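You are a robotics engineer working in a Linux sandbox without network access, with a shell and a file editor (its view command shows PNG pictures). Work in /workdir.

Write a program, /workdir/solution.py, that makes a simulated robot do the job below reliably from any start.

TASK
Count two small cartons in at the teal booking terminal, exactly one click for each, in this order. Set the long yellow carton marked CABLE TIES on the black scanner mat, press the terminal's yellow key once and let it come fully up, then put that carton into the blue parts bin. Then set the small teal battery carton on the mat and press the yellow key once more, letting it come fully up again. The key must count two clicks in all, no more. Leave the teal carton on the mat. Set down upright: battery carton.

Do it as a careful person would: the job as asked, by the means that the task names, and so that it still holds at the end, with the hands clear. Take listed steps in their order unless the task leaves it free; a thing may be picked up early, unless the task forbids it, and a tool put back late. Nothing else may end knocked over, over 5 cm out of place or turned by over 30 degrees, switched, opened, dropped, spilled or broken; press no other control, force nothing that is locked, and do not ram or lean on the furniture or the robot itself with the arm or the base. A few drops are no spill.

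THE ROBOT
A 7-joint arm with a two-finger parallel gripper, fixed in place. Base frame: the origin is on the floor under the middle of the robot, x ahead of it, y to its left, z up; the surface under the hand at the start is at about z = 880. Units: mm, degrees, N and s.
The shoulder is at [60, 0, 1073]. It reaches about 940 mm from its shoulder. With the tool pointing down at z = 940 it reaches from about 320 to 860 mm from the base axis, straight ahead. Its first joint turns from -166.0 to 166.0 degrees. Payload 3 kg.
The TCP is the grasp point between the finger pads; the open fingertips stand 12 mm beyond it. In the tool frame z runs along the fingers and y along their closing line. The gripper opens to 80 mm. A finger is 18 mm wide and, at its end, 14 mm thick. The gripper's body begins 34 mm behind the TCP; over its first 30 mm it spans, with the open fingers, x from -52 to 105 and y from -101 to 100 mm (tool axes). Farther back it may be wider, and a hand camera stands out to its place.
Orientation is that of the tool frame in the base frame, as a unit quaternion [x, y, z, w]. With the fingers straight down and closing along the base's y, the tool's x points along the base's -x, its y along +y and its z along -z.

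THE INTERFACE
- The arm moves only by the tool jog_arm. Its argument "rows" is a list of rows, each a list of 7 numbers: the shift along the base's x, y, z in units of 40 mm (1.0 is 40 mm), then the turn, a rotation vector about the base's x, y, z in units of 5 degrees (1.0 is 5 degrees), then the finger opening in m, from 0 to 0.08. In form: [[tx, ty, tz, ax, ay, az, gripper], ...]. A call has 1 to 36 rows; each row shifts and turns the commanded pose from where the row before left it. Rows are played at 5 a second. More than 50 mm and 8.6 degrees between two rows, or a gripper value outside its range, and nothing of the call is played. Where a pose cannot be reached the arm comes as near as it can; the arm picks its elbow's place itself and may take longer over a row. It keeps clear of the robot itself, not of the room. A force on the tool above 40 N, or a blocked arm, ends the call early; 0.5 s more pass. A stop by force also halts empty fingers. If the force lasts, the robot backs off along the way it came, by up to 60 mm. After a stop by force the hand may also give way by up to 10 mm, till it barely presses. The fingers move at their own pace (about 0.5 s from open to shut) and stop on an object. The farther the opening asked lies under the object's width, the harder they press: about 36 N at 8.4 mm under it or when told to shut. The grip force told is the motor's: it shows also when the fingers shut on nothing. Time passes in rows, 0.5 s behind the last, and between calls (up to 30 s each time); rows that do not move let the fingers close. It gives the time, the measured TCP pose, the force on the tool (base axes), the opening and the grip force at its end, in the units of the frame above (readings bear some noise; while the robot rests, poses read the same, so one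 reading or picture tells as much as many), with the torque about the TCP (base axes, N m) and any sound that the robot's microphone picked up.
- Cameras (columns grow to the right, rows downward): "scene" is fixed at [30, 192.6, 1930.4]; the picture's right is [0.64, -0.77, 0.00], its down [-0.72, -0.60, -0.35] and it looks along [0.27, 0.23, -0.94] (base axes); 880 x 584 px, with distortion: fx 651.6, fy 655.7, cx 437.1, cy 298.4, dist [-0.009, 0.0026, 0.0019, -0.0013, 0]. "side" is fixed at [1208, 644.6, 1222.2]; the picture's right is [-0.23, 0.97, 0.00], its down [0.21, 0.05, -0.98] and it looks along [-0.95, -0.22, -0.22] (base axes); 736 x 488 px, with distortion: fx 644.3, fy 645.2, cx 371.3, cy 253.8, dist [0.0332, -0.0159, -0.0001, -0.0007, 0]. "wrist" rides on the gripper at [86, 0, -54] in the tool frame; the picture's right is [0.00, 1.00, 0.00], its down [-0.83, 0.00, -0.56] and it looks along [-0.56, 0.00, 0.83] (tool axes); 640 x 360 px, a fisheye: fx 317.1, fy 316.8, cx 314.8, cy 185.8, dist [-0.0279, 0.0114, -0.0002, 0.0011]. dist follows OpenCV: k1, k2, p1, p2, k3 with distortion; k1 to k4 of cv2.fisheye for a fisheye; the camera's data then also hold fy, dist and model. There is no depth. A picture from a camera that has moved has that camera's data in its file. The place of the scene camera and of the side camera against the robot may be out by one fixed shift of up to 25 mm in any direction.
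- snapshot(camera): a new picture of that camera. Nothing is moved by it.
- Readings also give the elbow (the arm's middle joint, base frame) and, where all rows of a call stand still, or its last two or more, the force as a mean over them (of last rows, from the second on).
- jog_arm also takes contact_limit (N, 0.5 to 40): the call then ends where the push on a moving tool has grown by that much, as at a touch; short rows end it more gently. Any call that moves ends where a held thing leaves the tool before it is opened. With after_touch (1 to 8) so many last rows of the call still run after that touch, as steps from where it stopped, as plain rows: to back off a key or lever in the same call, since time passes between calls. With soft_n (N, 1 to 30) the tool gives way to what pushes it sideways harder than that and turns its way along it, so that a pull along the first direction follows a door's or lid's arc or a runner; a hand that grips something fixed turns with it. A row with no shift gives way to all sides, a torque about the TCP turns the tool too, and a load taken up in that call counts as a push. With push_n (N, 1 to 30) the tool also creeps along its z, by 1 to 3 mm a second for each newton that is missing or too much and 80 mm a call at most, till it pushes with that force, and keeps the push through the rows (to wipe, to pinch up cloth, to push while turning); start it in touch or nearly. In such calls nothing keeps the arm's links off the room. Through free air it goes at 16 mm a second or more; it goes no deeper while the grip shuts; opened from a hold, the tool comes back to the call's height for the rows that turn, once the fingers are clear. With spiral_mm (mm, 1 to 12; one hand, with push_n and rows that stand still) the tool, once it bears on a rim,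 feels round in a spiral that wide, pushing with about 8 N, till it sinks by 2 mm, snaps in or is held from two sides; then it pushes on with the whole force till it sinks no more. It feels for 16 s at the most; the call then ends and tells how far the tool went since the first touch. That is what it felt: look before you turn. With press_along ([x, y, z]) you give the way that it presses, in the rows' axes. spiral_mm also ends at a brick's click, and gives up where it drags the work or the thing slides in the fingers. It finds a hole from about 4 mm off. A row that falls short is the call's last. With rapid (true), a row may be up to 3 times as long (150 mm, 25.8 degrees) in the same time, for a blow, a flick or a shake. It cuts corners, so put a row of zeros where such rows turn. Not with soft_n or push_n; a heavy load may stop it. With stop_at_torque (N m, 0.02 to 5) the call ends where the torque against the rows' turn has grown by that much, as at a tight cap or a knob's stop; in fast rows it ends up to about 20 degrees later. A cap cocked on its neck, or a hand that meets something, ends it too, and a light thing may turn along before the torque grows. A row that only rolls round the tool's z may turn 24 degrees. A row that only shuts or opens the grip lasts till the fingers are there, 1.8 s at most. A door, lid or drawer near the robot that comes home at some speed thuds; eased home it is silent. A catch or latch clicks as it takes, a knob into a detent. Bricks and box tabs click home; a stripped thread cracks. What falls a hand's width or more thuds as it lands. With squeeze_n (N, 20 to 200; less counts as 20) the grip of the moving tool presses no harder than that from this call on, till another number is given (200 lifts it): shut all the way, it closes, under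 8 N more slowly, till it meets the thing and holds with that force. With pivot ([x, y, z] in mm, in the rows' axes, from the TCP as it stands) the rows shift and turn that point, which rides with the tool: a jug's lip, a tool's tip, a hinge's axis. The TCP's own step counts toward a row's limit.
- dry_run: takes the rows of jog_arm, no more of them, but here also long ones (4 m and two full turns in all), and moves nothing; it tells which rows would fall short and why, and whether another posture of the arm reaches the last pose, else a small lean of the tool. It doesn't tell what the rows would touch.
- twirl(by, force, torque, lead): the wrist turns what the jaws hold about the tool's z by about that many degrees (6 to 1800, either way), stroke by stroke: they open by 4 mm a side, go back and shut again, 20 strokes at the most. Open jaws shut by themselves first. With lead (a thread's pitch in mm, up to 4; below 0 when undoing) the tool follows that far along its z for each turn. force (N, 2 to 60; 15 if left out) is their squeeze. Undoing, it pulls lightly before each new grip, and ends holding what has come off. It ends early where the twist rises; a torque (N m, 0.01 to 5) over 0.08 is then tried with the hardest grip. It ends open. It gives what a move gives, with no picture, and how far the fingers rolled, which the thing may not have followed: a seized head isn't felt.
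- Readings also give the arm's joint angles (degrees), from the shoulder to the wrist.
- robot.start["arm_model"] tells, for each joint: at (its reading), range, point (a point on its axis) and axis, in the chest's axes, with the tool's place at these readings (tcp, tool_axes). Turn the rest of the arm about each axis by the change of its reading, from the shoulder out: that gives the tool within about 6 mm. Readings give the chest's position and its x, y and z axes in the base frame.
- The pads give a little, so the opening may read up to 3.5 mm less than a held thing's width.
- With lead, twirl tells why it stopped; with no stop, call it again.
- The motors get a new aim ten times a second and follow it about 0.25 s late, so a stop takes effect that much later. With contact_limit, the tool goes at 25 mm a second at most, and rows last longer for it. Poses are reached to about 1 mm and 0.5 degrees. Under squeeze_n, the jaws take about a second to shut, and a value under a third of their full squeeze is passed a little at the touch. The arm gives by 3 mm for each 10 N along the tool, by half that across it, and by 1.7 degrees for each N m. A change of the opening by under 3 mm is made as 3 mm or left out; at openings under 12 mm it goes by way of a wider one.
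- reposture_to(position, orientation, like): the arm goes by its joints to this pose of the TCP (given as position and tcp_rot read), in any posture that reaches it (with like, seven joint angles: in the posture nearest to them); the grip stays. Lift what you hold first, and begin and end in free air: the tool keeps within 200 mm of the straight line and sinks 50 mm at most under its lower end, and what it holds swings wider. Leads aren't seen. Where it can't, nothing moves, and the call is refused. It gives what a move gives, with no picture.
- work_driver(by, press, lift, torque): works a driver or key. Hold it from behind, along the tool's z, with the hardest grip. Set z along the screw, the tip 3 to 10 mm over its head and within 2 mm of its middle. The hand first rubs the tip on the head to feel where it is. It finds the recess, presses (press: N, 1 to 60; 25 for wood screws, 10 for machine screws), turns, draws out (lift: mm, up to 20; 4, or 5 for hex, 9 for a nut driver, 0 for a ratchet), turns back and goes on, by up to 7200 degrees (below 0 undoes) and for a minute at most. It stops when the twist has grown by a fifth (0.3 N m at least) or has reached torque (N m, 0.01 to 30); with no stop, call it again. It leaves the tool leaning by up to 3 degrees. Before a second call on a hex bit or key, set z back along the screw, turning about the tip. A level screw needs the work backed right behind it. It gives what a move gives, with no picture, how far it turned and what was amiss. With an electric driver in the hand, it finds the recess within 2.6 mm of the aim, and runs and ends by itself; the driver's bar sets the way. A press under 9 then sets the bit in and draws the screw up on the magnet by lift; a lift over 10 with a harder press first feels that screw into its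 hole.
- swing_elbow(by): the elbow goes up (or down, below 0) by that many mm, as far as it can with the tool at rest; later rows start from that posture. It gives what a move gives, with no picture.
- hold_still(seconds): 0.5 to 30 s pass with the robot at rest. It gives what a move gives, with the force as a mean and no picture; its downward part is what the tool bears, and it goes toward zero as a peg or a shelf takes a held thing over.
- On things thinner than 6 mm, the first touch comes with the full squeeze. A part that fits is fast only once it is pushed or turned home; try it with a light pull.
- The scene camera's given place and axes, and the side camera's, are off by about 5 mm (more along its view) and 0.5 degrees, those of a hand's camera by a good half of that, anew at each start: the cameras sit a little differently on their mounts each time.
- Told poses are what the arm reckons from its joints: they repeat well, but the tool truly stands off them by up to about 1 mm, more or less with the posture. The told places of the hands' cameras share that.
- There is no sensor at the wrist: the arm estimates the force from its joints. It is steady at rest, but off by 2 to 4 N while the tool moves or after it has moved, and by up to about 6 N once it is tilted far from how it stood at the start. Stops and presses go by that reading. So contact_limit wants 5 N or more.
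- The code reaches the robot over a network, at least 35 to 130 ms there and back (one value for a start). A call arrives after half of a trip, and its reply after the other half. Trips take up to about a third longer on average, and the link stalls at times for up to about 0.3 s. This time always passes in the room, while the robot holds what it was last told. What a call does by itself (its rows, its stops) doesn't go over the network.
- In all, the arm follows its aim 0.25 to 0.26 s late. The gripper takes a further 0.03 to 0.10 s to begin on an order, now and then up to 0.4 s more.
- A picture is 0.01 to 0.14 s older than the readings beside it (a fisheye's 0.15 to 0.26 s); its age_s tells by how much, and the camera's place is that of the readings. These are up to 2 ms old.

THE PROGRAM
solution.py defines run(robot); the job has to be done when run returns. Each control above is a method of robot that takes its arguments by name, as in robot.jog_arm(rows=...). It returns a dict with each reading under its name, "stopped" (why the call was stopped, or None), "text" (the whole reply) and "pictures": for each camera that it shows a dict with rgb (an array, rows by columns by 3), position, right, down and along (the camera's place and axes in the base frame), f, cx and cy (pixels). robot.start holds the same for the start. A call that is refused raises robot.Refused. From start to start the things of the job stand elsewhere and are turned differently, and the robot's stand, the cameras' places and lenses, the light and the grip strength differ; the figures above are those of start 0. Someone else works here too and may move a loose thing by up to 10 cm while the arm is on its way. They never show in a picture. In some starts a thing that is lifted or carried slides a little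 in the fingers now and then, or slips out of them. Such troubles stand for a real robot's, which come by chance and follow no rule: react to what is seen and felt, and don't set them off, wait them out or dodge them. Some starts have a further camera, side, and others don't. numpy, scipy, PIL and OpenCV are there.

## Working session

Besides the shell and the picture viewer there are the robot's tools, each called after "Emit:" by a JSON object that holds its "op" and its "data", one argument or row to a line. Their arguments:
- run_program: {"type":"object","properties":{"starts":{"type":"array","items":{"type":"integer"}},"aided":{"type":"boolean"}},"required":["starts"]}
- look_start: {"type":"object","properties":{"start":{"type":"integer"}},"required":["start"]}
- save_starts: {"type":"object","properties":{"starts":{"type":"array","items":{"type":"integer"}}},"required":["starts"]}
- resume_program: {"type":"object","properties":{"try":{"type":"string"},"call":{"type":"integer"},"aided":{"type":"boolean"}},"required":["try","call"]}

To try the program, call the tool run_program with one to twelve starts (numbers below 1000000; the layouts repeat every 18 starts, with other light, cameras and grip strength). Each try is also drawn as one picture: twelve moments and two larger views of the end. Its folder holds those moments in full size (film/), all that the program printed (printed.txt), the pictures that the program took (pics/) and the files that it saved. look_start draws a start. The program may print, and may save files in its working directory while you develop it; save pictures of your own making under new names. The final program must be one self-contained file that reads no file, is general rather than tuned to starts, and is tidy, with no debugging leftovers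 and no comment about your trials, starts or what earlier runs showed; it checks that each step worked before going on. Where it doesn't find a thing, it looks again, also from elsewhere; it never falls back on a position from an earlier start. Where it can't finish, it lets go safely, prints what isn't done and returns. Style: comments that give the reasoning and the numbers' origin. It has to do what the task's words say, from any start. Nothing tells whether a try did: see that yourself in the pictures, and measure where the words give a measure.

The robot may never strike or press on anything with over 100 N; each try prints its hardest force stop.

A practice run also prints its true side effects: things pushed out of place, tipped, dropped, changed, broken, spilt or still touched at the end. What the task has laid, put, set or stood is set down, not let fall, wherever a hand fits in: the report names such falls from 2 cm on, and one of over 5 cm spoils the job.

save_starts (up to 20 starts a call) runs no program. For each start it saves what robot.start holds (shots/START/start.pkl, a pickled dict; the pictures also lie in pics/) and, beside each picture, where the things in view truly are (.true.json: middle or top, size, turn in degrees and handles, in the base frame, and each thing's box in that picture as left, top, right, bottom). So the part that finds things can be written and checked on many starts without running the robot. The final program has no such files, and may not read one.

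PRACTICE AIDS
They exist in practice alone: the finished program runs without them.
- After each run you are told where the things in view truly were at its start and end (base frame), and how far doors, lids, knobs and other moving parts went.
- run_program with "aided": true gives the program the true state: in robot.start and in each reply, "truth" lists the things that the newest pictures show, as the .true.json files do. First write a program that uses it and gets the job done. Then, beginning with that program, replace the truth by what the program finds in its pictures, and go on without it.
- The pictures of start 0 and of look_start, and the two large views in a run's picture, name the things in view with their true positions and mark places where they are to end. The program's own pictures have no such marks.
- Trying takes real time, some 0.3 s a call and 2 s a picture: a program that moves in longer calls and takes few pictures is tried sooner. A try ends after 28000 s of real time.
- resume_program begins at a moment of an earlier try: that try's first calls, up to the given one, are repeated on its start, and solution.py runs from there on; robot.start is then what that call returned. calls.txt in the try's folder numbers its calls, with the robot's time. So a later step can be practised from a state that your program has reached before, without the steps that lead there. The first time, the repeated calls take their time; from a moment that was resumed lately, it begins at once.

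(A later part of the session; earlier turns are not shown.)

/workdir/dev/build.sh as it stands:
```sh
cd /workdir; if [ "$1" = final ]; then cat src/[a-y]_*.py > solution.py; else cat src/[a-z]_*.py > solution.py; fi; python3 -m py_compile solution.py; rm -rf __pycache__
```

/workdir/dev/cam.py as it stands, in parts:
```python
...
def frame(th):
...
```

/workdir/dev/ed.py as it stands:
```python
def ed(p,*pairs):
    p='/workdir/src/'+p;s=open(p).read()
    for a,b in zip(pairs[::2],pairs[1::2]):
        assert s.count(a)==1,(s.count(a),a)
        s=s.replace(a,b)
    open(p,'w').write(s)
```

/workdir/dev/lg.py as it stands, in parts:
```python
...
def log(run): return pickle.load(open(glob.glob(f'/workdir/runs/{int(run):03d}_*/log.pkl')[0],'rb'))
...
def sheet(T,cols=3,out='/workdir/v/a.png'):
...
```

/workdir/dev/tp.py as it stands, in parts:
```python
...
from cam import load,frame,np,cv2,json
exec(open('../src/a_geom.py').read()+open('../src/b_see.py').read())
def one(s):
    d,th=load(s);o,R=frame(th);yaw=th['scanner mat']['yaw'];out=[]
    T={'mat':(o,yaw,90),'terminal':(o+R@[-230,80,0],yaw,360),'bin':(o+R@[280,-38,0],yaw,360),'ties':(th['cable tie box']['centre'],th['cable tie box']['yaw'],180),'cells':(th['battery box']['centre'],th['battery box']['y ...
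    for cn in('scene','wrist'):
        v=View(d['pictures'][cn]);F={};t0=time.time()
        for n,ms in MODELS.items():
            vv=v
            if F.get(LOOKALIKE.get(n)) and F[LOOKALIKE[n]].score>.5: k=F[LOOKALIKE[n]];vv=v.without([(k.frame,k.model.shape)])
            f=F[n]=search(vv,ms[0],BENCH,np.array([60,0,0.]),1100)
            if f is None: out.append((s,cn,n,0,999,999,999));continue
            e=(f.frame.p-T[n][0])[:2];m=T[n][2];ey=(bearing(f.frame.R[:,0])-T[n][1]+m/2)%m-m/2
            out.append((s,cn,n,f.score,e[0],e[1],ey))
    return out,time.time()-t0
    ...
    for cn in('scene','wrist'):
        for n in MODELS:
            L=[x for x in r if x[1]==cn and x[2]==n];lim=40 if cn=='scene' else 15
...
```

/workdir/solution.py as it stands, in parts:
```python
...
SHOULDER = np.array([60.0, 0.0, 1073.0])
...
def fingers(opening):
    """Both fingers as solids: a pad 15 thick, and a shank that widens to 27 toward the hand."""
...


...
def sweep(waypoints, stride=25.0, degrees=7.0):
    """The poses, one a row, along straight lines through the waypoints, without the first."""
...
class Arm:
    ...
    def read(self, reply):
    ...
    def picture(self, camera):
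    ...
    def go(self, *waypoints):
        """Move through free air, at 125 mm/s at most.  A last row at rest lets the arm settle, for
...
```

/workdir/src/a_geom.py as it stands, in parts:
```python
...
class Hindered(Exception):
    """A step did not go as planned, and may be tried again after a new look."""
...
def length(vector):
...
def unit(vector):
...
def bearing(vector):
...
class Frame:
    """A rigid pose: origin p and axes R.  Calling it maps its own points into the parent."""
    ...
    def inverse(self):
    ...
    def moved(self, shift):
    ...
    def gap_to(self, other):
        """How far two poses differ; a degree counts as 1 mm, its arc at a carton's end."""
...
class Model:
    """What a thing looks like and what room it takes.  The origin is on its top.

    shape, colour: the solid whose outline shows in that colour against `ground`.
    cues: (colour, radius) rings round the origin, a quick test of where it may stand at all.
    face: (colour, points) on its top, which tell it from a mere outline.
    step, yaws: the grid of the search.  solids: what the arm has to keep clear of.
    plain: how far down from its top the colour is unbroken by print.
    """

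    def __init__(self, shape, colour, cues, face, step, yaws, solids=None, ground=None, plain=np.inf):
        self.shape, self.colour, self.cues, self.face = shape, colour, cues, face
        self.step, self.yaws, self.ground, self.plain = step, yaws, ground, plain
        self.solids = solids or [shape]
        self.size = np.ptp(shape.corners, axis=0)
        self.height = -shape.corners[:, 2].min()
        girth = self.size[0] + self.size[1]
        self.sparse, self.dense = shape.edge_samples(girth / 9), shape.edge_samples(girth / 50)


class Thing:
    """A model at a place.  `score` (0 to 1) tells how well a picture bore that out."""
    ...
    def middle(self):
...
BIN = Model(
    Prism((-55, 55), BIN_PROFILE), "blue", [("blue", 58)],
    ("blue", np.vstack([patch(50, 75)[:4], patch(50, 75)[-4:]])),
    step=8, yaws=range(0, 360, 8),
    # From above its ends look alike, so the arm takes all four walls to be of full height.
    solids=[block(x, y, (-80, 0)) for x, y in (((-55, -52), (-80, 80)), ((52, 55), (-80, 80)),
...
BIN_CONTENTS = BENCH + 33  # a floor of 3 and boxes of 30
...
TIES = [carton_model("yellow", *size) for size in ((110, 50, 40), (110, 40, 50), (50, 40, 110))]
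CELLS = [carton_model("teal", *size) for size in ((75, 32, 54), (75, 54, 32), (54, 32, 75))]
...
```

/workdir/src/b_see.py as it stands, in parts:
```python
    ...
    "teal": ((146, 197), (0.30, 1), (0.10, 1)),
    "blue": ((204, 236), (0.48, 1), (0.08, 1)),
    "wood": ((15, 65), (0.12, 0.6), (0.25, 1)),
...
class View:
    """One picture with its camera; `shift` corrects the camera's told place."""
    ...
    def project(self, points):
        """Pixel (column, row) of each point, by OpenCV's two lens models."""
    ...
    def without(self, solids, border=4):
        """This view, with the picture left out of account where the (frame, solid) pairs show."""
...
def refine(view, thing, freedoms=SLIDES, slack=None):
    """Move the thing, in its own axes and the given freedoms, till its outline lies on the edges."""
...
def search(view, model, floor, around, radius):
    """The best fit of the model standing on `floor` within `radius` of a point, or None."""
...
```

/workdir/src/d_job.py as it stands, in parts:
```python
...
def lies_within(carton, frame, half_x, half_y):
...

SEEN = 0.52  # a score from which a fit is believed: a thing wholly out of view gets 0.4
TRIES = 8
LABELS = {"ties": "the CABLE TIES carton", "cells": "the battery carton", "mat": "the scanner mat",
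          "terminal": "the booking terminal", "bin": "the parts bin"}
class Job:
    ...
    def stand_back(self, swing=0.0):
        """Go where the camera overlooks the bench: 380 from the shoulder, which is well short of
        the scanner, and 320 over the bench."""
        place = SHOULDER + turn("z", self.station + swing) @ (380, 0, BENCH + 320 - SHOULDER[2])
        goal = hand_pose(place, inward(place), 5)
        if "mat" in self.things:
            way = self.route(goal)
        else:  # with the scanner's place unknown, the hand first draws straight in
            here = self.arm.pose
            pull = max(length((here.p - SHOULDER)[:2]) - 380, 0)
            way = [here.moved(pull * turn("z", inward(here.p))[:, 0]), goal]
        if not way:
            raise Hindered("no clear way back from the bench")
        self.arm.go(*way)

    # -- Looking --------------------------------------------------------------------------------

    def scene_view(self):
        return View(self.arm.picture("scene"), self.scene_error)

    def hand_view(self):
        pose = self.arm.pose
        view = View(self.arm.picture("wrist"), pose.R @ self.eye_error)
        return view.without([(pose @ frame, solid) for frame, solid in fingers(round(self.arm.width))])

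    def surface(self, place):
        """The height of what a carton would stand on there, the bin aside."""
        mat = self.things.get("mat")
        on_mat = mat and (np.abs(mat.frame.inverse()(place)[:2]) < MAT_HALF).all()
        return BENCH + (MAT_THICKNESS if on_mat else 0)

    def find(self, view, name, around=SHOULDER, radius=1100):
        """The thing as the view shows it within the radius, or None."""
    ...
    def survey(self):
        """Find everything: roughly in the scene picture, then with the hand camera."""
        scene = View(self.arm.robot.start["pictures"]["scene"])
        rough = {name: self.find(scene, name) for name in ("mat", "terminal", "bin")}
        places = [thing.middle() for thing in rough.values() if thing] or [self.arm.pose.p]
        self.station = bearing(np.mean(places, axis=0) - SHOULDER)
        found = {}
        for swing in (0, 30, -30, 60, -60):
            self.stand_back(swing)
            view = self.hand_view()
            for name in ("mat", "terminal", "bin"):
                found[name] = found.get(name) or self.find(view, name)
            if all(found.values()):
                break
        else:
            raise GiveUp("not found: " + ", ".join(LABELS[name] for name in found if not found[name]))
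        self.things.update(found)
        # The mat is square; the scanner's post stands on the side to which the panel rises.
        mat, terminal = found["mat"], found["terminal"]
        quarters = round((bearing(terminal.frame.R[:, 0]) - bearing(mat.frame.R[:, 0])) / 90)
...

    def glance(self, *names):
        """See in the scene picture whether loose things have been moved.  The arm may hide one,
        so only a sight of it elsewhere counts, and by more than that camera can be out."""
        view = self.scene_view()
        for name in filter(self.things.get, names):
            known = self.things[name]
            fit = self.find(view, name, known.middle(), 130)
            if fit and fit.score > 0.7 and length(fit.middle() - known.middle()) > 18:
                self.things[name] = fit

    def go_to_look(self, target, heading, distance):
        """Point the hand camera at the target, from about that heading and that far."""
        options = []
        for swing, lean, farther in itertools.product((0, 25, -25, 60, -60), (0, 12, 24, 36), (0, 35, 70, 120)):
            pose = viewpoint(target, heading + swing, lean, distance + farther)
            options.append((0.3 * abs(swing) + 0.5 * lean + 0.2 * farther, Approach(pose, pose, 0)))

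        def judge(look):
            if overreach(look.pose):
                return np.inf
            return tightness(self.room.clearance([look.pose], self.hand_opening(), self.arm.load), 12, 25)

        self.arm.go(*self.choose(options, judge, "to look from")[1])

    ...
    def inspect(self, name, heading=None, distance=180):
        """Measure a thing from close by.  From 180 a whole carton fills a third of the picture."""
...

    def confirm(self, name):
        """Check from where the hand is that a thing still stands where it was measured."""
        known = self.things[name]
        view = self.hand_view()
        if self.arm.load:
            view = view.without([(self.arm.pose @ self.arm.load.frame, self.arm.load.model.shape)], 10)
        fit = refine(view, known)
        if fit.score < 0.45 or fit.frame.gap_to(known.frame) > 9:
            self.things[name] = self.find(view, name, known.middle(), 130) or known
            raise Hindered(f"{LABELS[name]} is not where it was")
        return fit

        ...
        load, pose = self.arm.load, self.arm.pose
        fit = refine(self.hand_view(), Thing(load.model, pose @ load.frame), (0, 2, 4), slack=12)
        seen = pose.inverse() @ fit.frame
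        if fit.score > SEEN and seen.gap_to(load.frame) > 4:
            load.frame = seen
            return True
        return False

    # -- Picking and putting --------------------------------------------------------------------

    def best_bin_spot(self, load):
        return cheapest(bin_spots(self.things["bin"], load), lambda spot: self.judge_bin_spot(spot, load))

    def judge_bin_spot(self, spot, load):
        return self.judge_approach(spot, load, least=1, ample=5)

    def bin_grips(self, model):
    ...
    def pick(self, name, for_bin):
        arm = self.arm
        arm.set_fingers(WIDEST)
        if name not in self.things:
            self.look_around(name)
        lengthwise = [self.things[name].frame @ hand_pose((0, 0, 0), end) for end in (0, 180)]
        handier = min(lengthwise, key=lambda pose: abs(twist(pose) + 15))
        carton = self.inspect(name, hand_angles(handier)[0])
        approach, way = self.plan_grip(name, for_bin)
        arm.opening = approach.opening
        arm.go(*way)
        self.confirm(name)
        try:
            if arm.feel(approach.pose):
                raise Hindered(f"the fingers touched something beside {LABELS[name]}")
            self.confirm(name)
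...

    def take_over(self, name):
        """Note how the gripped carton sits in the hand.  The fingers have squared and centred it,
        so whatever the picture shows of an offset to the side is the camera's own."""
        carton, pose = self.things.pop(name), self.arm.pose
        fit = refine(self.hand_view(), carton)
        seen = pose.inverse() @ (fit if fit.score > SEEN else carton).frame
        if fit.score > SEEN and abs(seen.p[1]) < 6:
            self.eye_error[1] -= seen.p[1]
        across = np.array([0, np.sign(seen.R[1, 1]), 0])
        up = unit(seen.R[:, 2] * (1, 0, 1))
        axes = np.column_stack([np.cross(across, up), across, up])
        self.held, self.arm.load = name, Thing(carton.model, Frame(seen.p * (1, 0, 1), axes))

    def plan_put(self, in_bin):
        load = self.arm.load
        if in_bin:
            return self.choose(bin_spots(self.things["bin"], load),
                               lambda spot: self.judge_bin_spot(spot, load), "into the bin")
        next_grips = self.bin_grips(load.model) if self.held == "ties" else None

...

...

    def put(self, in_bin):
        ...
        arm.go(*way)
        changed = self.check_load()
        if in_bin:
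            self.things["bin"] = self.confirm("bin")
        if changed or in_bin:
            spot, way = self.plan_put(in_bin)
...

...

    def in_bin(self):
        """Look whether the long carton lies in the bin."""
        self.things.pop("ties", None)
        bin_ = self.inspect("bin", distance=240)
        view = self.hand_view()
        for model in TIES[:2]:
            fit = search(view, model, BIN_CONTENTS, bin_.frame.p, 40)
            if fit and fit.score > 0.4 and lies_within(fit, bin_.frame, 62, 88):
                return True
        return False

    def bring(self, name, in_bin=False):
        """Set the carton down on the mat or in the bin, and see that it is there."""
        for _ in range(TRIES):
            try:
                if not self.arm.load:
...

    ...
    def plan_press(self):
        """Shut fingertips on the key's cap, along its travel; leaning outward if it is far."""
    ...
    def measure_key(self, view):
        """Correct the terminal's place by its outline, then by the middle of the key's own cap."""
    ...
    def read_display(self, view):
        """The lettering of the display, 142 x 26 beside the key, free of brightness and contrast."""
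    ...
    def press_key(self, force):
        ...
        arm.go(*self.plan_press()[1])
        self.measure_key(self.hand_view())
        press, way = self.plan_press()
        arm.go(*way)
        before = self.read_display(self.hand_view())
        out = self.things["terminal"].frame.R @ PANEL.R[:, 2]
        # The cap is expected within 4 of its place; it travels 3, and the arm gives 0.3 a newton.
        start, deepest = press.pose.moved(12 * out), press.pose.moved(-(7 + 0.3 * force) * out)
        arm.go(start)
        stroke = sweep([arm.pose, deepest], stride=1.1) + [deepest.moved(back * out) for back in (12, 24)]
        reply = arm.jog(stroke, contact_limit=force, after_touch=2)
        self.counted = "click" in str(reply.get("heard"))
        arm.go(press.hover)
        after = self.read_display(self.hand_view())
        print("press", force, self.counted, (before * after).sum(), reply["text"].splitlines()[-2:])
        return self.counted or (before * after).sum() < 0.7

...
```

View /workdir/v/a.png

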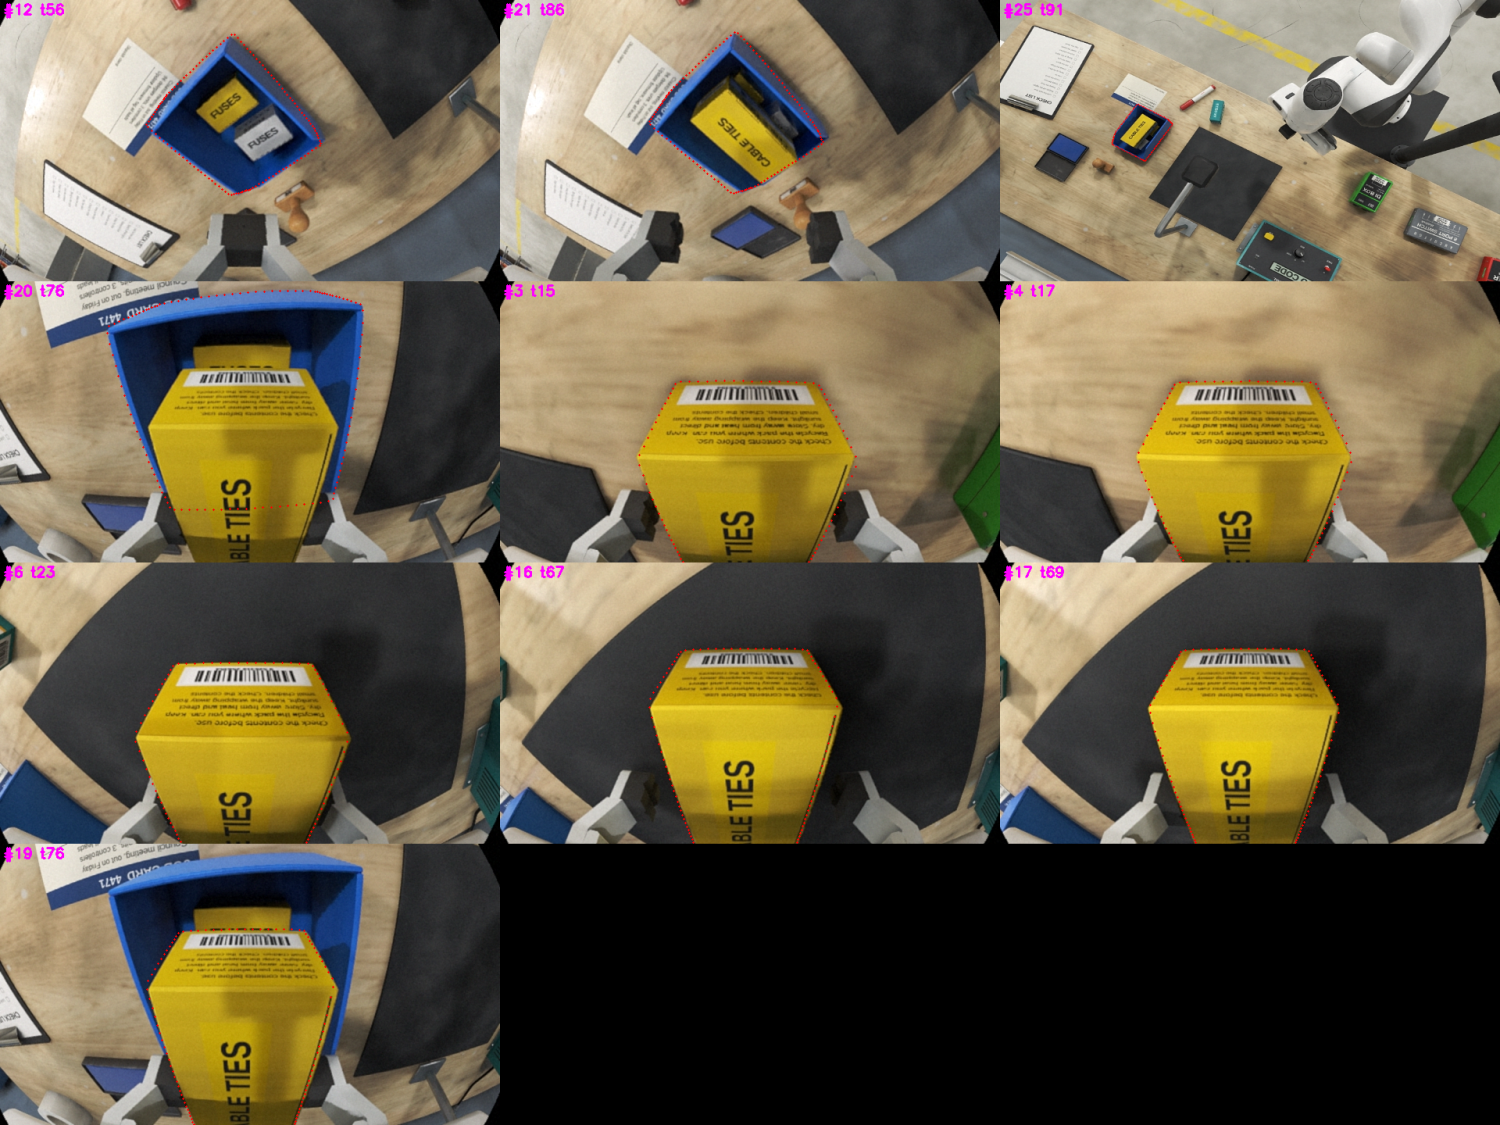

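```bash
cd /workdir/dev; sed -i "s/for n,ms in MODELS.items():/for n,ms in list(MODELS.items())[:5]:/; s/for n in MODELS:/for n in list(MODELS)[:5]:/" tp.py; python3 - <<'E'
from lg import *
L=log(9);T=[]
def big(picd,shift,f,size=740):
    v=View(picd,shift);px=v.project(f.frame(f.model.shape.wire));c=(px.min(0)+px.max(0))/2;w=np.ptp(px,axis=0).max()*1.15;k=size/w
    M=np.array([[k,0,size/2-k*c[0]],[0,k,size/2-k*c[1]]])
    im=cv2.warpAffine(cv2.cvtColor(np.asarray(picd['rgb']),cv2.COLOR_RGB2BGR),M,(size,size),flags=cv2.INTER_CUBIC)
    im=(255*(im/255)**.65).astype(np.uint8)
    for p in px@M[:,:2].T+M[:,2]: cv2.circle(im,(int(p[0]),int(p[1])),2,(0,0,255),-1)
    return im
B=Thing(BIN,Frame((600,540,960)))
for i in(12,20,13,7):
    e=L[i];T.append(big(e['pic'],e['R']@[0,0,-2.3],B))
sheet(T,2)
E
```

```text
(no output)
```

View /workdir/v/a.png

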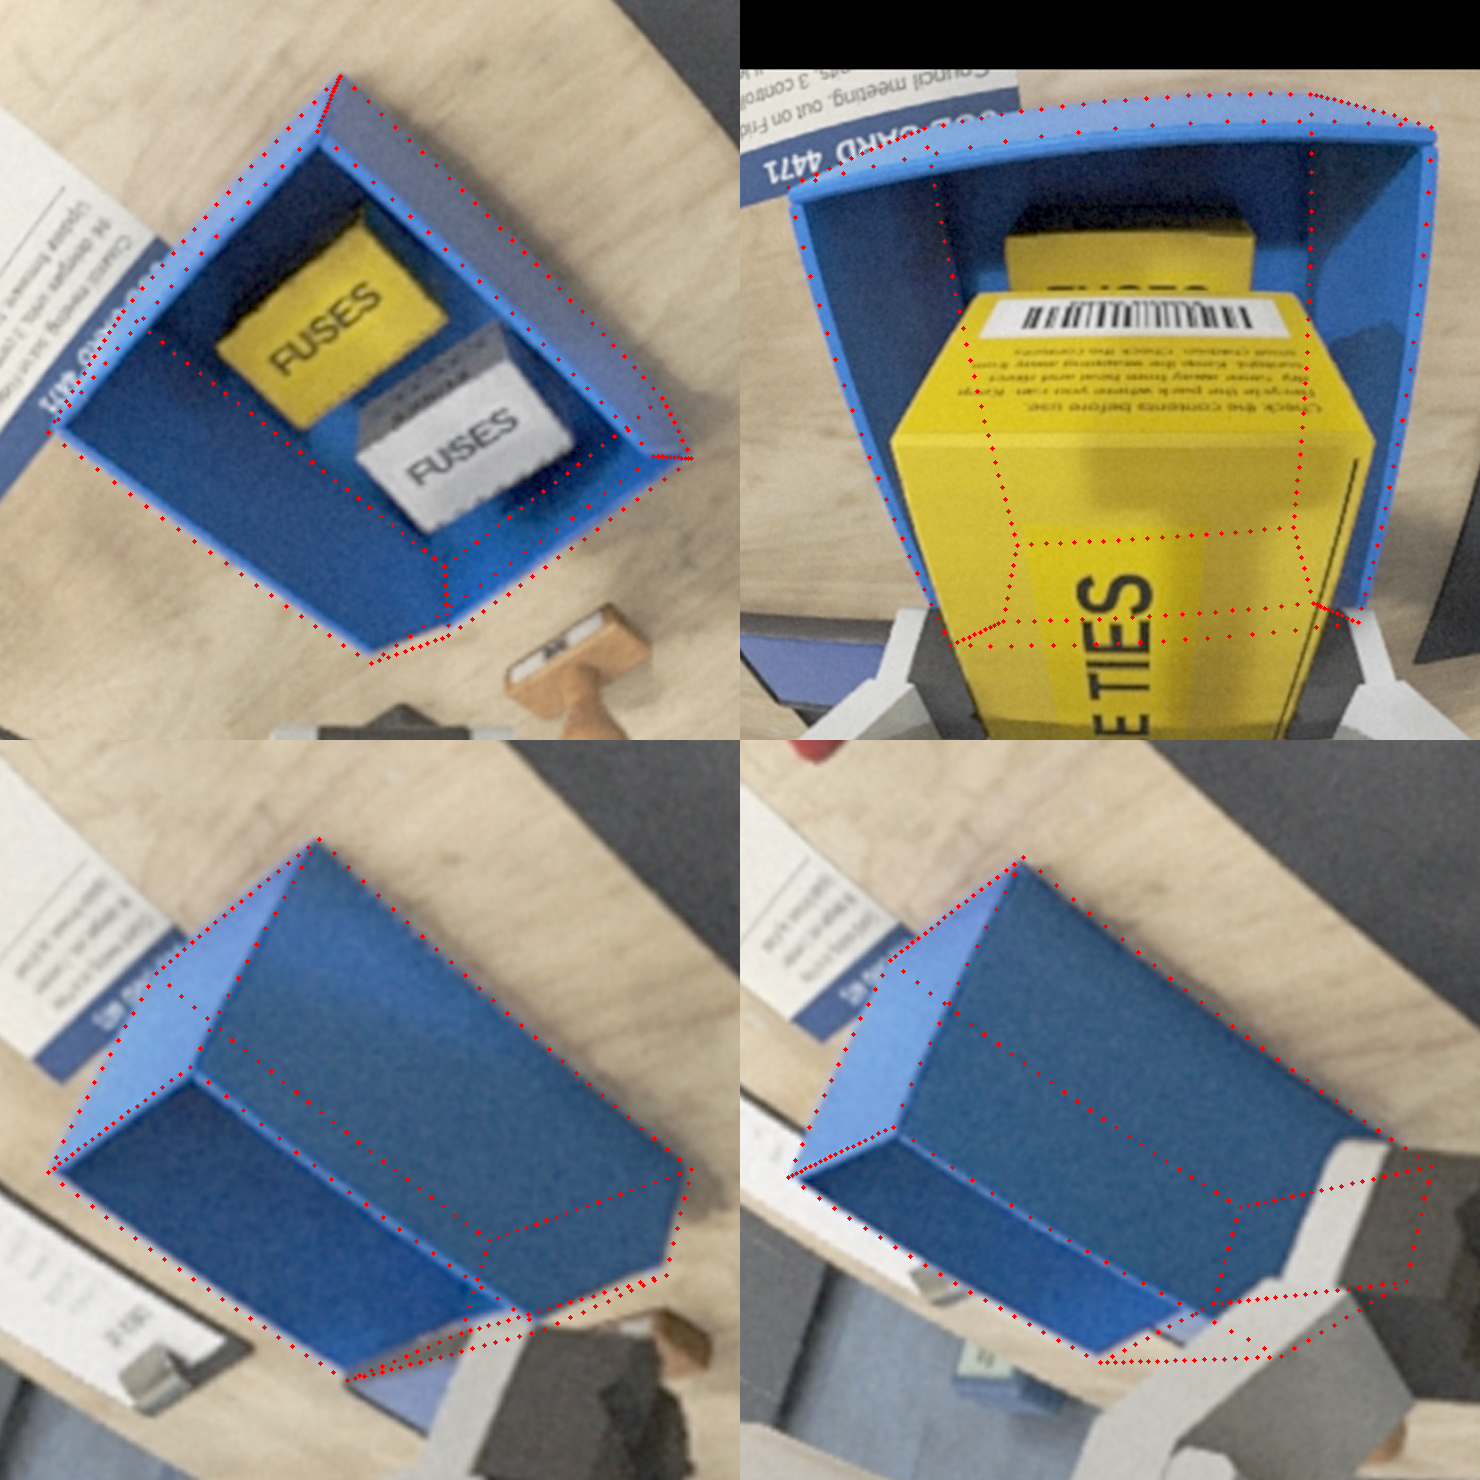

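```bash
cd /workdir/dev; python3 - <<'E'
from ed import ed
ed('a_geom.py','''    step=8, yaws=range(0, 360, 8),
''','''    step=8, yaws=range(0, 360, 8), plain=45,
''','''    plain: how far down from its top the colour is unbroken by print.''','''    plain: how far down from its top the colour is unbroken by print, sheen or shadow.''')
ed('b_see.py','"blue": ((204, 236), (0.48, 1)','"blue": ((204, 236), (0.42, 1)')
s=open('/workdir/src/d_job.py').read()
def cut(s,a,b,new):
    i=s.index(a);j=s.index(b,i);return s[:i]+new+s[j:]
s=cut(s,'    def hand_view(','    def surface(','''    def hand_view(self, at_carton=False):
        """The fingers may hide a part of anything, except of a carton that is between them."""
        pose = self.arm.pose
        view = View(self.arm.picture("wrist"), pose.R @ self.eye_error)
        return view if at_carton else self.past_hand(view)

    def past_hand(self, view):
        pose, load = self.arm.pose, self.arm.load
        view = view.without([(pose @ frame, solid) for frame, solid in fingers(round(self.arm.width))])
        return view.without([(pose @ load.frame, load.model.shape)], border=8) if load else view

''')
s=cut(s,'    def glance(','    def go_to_look(','''    def glance(self, *names):
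        """See in the scene picture whether loose things have been moved.  The arm may hide one,
        so only a full sight of it elsewhere counts, and by more than that camera can be out."""
        view = self.scene_view()
        for name in filter(self.things.get, names):
            known = self.things[name]
            fit = self.find(view, name, known.middle(), 130)
            if fit and fit.model is known.model and fit.score > 0.75 and length(fit.middle() - known.middle()) > 18:
                self.things[name] = fit

''')
s=cut(s,'    def confirm(','    # -- Picking','''    def confirm(self, name, view):
        """Check that a thing still stands where it was measured; give its place in this view."""
        known = self.things[name]
        fit = refine(view, known)
        if fit.score < 0.45 or fit.frame.gap_to(known.frame) > 12:
            self.things[name] = self.find(view, name, known.middle(), 130) or known
            raise Hindered(f"{LABELS[name]} is not where it was")
        return fit

    def check_load(self, view):
        """See whether the carton has slid or swung in the fingers, by more than the fit's noise."""
        load, pose = self.arm.load, self.arm.pose
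        fit = refine(view, Thing(load.model, pose @ load.frame), IN_GRIP, slack=12)
        seen = pose.inverse() @ fit.frame
        slid = fit.score > SEEN and seen.gap_to(load.frame) > 3
        if slid:
            load.frame = seen
        return slid

''')
s=cut(s,'    def take_over(','    def plan_put(','''    def take_over(self, name):
        """Note how the gripped carton sits in the hand.  The fingers have squared and centred it
        and it still stands, so what the picture shows of an offset to the side or in height is
        the camera's own."""
        carton, pose = self.things.pop(name), self.arm.pose
        seen = pose.inverse() @ carton.frame
        across = np.array([0, np.sign(seen.R[1, 1]), 0])
        up = unit(seen.R[:, 2] * (1, 0, 1))
        grip = Frame(seen.p * (1, 0, 1), np.column_stack([np.cross(across, up), across, up]))
        fit = refine(self.hand_view(at_carton=True), Thing(carton.model, pose @ grip), (0, 1, 2), slack=12)
        offset = (pose @ grip).inverse()(fit.frame.p)
        if fit.score > SEEN and length(offset[1:]) < 8:
            self.eye_error -= grip.R @ (offset * (0, 1, 1))
            grip = grip.moved(grip.R[:, 0] * offset[0])
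        self.held, self.arm.load = name, Thing(carton.model, grip)

''')
s=cut(s,'    def in_bin(','    def bring(','''    def in_bin(self):
        """Look into the bin along its length, and tell whether the long carton lies in it."""
        self.things.pop("ties", None)
        bin_ = self.things["bin"].frame
        near_end = np.sign(bin_.inverse()(SHOULDER)[1]) * bin_.R[:, 1]
        self.go_to_look(bin_.p, bearing(near_end), 240)
        view = self.hand_view()
        fits = [search(view, model, floor, bin_.p, 70) for model in TIES[:2] for floor in (BIN_CONTENTS, bin_.p[2])]
        best = max(filter(None, fits), key=lambda fit: fit.score, default=None)
        if best and best.score > 0.4:
            self.things["ties"] = best
            return best.middle()[2] < bin_.p[2] and lies_within(best, bin_, 62, 88)
        return False

''')
open('/workdir/src/d_job.py','w').write(s)
ed('d_job.py',
'''        arm.go(*way)
        self.confirm(name)
''','''        arm.go(*way)
        carton = self.confirm(name, self.hand_view())
        # From this near the place is better known; the correction is within the fingers' play.
        correction = carton.frame @ self.things[name].frame.inverse()
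        approach = approach._replace(hover=correction @ approach.hover, pose=correction @ approach.pose)
        self.things[name] = carton
''',
'''            self.confirm(name)
''','''            self.confirm(name, self.hand_view(at_carton=True))
''',
'''        carton = self.inspect(name, hand_angles''','''        self.inspect(name, hand_angles''',
'''        changed = self.check_load()
        if in_bin:
            self.things["bin"] = self.confirm("bin")
''','''        view = self.hand_view(at_carton=True)
        changed = self.check_load(view)
        if in_bin:
            self.things["bin"] = self.confirm("bin", self.past_hand(view))
''',
'''            self.check_load()
''','''            self.check_load(self.hand_view(at_carton=True))
''',
'''                    if in_bin:
                        self.inspect("bin", distance=240)
''','',
'''        # The cap is expected within 4 of its place; it travels 3, and the arm gives 0.3 a newton.
        start, deepest = press.pose.moved(12 * out), press.pose.moved(-(7 + 0.3 * force) * out)
        arm.go(start)
        stroke = sweep([arm.pose, deepest], stride=1.1) + [deepest.moved(back * out) for back in (12, 24)]
''','''        # The cap is within 6 of its place, it travels 3, and the arm gives 0.3 a newton.  The stop
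        # has to come on the way down: one in the rows that back off would send the finger down
        # again.  Hence 4 more, and a rest at the bottom.
        start, deepest = press.pose.moved(10 * out), press.pose.moved(-(13 + 0.3 * force) * out)
        arm.go(start)
        stroke = sweep([arm.pose, deepest], stride=1.2) + [deepest] * 3
        stroke += [deepest.moved(back * out) for back in (12, 24)]
''',
'''        press, way = self.plan_press()
        arm.go(*way)
        before = self.read_display(self.hand_view())
''','''        before = self.read_display(view)
        hover, (press, _) = arm.pose, self.plan_press()
''',
'''        self.measure_key(self.hand_view())
''','''        view = self.hand_view()
        self.measure_key(view)
''',
'''        arm.go(press.hover)
''','''        arm.go(hover)
''',
'''reply["text"].splitlines()[-2:]''','''reply["text"].splitlines()[13:]''',
'''SEEN = 0.52''','''IN_GRIP = (0, 2, 4)  # how a carton can move between the pads: along them, and swinging
SEEN = 0.52''')
E
sh build.sh; cat >> /workdir/solution.py <<'E'
_ms=mat_spots
def mat_spots(mat,load):
    for c,a in _ms(mat,load):
        if length(mat.frame.inverse()((a.pose@load.frame).p)[:2])<5 or load.model is CELLS[0]: yield c,a
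E
OMP_NUM_THREADS=1 python3 tp.py 0 78
```

```text
time 1.5401895840962727
scene mat 77 scores [0.5  0.6  0.92] rms [8.  8.  0.3] max [18.7 18.6  0.8] bad [(32, 0.61, 356, 0)]
scene terminal 78 scores [0.3  0.55 0.79] rms [10.2  9.2  0.4] max [32.8 19.2  1.1] bad []
scene bin 75 scores [0.66 0.71 0.96] rms [9.6 8.8 0.5] max [24.7 19.9  1.5] bad [(54, 0.96, 8, -178), (63, 0.95, 4, -179), (57, 0.92, 2, -178)]
scene ties 77 scores [0.55 0.7  0.99] rms [9.6 8.5 0.6] max [29.  17.4  2. ] bad [(59, 0.48, 2, -30)]
scene cells 78 scores [0.79 0.84 0.93] rms [8.7 8.4 0.7] max [22.7 17.1  2.6] bad []
wrist mat 77 scores [0.55 0.67 0.86] rms [3.5 2.6 0.2] max [14.2 11.1  0.6] bad [(28, 0.93, 892, -26)]
wrist terminal 54 scores [0.44 0.58 0.89] rms [3.8 4.2 0.3] max [10.8 10.   1. ] bad [(25, 0.88, 15, 0), (70, 0.33, 137, 42), (42, 0.33, 114, 103), (20, 0.32, 110, 42), (1, 0.32, 210, 36)]
wrist bin 48 scores [0.41 0.51 0.84] rms [6.1 4.5 1.4] max [12.6  9.2  3.7] bad [(39, 0.93, 19, 0), (13, 0.79, 19, 1), (2, 0.78, 16, 0), (33, 0.77, 17, 0), (56, 0.76, 38, 90)]
wrist ties 55 scores [0.63 0.73 0.9 ] rms [2.9 3.2 0.5] max [ 8.5 11.9  1.7] bad [(7, 0.59, 44, 89), (71, 0.47, 33, 88), (2, 0.28, 567, 78), (25, 0.26, 31, -2), (77, 0.25, 35, -89)]
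wrist cells 71 scores [0.61 0.71 0.85] rms [3.9 3.2 1.4] max [10.5 13.   4. ] bad [(44, 0.6, 23, -58), (59, 0.56, 341, -33), (10, 0.29, 25, 87), (5, 0.0, 1412, 999), (30, 0.0, 1412, 999)]
```

Emit:
{"op": "run_program", "data": {
  "starts": [1],
  "aided": true
}}

```text
start 1: the program ran to its end; ended at 125 s after 97 calls; force stops 0; side effects: none; picture: runs/010_start1/film.png
truly, at the start (base frame, mm): cable tie box middle [89.0, 429.0, 900.0], turned -84.0 degrees; scanner mat top [320.0, 578.0, 884.0], turned 0.0 degrees; booking terminal scan key middle [90.0, 660.0, 938.0], slid to -0.0 (shut 0.0, open 3.0); parts bin middle [600.0, 540.0, 920.0], turned 180.0 degrees; battery box middle [443.0, 358.0, 907.0], turned -69.0 degrees
truly, at the end (base frame, mm): cable tie box middle [600.0, 540.0, 933.0], turned -91.0 degrees; scanner mat top [320.0, 578.0, 884.0], turned 0.0 degrees; booking terminal scan key middle [90.0, 660.0, 938.0], slid to -0.0 (shut 0.0, open 3.0); parts bin middle [600.0, 540.0, 920.0], turned 180.0 degrees; battery box middle [379.0, 511.0, 911.0], turned -120.0 degrees; tagged direct box middle [-100.0, 378.0, 905.0], turned 0.0 degrees; booking terminal mode dial middle [-10.0, 662.0, 947.0], turned to 0.0 degrees (shut 0.0, open 100.0)
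truly, parts that move: booking terminal scan key slides from 0 (shut) to 3 (open) mm: -0 at the start, -0 to -0 on the way, -0 at the end; booking terminal mode dial turns from 0 (shut) to 100 (open) degrees: 0 at the start, 0 to 0 on the way, 0 at the end; booking terminal power switch turns from 0 (shut) to 50 (open) degrees: 50 at the start, 50 to 50 on the way, 50 at the end
3, 0.0, -15.6] [180.0, -0.0, 180.0] eye [ 0.   0.2 -1.7]
  94.7 jog n3  -> [442.9, 357.5, 949.6] err0.8 F[0.3, -2.9, -2.1] w32.0 g17.2 q[60, 6, -17, 131, 3, 44, -70]  
  94.7 find radi ties None TRUE [600.0, 540.0, 933.0] y-91.0 t0
  94.7 find radi #24 ('bin', 0) s0.86 [601.7, 533.4, 960.0] [-0.4, 0.0, 0.0] TRUE [600.0, 540.0, 920.0] y180.0 t0
  94.7 choose onto the mat: [379.0, 511.0, 922.0] [240.0, 0.0, 0.0] tw-2 sp517
  97.7 jog n9  -> [379.0, 510.6, 955.0] err0.7 F[-1.6, 0.0, -4.3] w32.0 g17.2 q[73, 17, -16, 114, 6, 49, -7]  
  97.7   check_load #25 ('cells', 0) s0.75 [379.1, 510.8, 970.3] [60.4, 0.1, 0.1] TRUE [379.0, 511.0, 943.0] y-120.0 t0 gap 0.3
 101.0 jog n14 {'contact_limit': 7} -> [378.7, 510.7, 922.8] err6.4 F[1.1, -0.9, -0.7] w32.0 g17.3 q[72, 20, -15, 115, 8, 45, -7]  stopped in row 10: the force on the tool changed by as much as was ask
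 101.9 jog n1 {'squeeze_n': 20} -> [379.0, 510.5, 922.8] err0.5 F[-1.3, -1.7, 0.8] w52.0 g0.1 q[73, 20, -15, 115, 8, 45, -6]  
 103.1 jog n3  -> [378.9, 510.2, 970.0] err0.5 F[-1.3, 0.9, -0.2] w52.0 g0.1 q[73, 16, -15, 114, 6, 51, -5]  
 103.1 choose to look from: [361.0, 482.0, 1029.0] [238.0, 12.0, 0.0] tw0 sp461
 105.7 jog n10  -> [360.9, 481.8, 1028.5] err0.2 F[1.8, 1.1, -0.5] w52.0 g0.1 q[72, 1, -14, 128, 0, 39, 0]  
 105.7 find fish #26 ('cells', 0) s1.00 [378.3, 509.4, 938.0] [59.5, 0.0, 0.0] TRUE [379.0, 511.0, 911.0] y-120.0 t0
 105.7 find radi cells None TRUE [379.0, 511.0, 911.0] y-120.0 t0
 109.4 jog n1 {'squeeze_n': 20} -> [360.8, 481.7, 1028.5] err0.1 F[1.7, 1.0, -0.2] w0.0 g0.0 q[72, 1, -14, 128, 0, 39, 0]  
 109.4 choose to the key: [90.0, 651.0, 953.0] [270.0, 21.0, 0.0] tw-3 sp499
 113.5 jog n17  -> [89.7, 628.8, 1014.6] err0.6 F[-1.1, 1.6, 1.7] w0.0 g0.0 q[90, 9, -2, 122, 2, 28, -4]  
 113.5   measure_key #28 ('terminal', 0) s0.88 [89.8, 654.8, 942.1] [-0.1, 0.0, 0.0] gap 0.7
 113.5 choose to the key: [90.0, 651.0, 953.0] [270.0, 20.0, 0.0] tw-3 sp498
 115.0 jog n4  -> [90.6, 647.1, 962.3] err0.6 F[-1.1, 2.3, 1.7] w0.0 g0.1 q[88, 17, -1, 120, 4, 23, -6]  
 120.1 jog n27 {'contact_limit': 12, 'after_touch': 2} -> [90.5, 643.5, 970.7] err11.4 F[-2.2, 0.6, -1.5] w0.0 g0.0 q[88, 16, -1, 121, 3, 23, -5] click 
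 121.2 jog n3  -> [89.4, 628.4, 1015.0] err0.6 F[-1.5, 0.6, -1.3] w0.0 g0.0 q[88, 9, -1, 122, 2, 28, -4]  
press 12 True 0.97662914 ['heard: click']
 124.9 jog n15  -> [197.0, 354.2, 1199.7] err0.5 F[-1.4, 0.3, 0.2] w0.0 g0.1 q[79, -36, -8, 135, -5, 76, 5]  
Both cartons are counted in.
```

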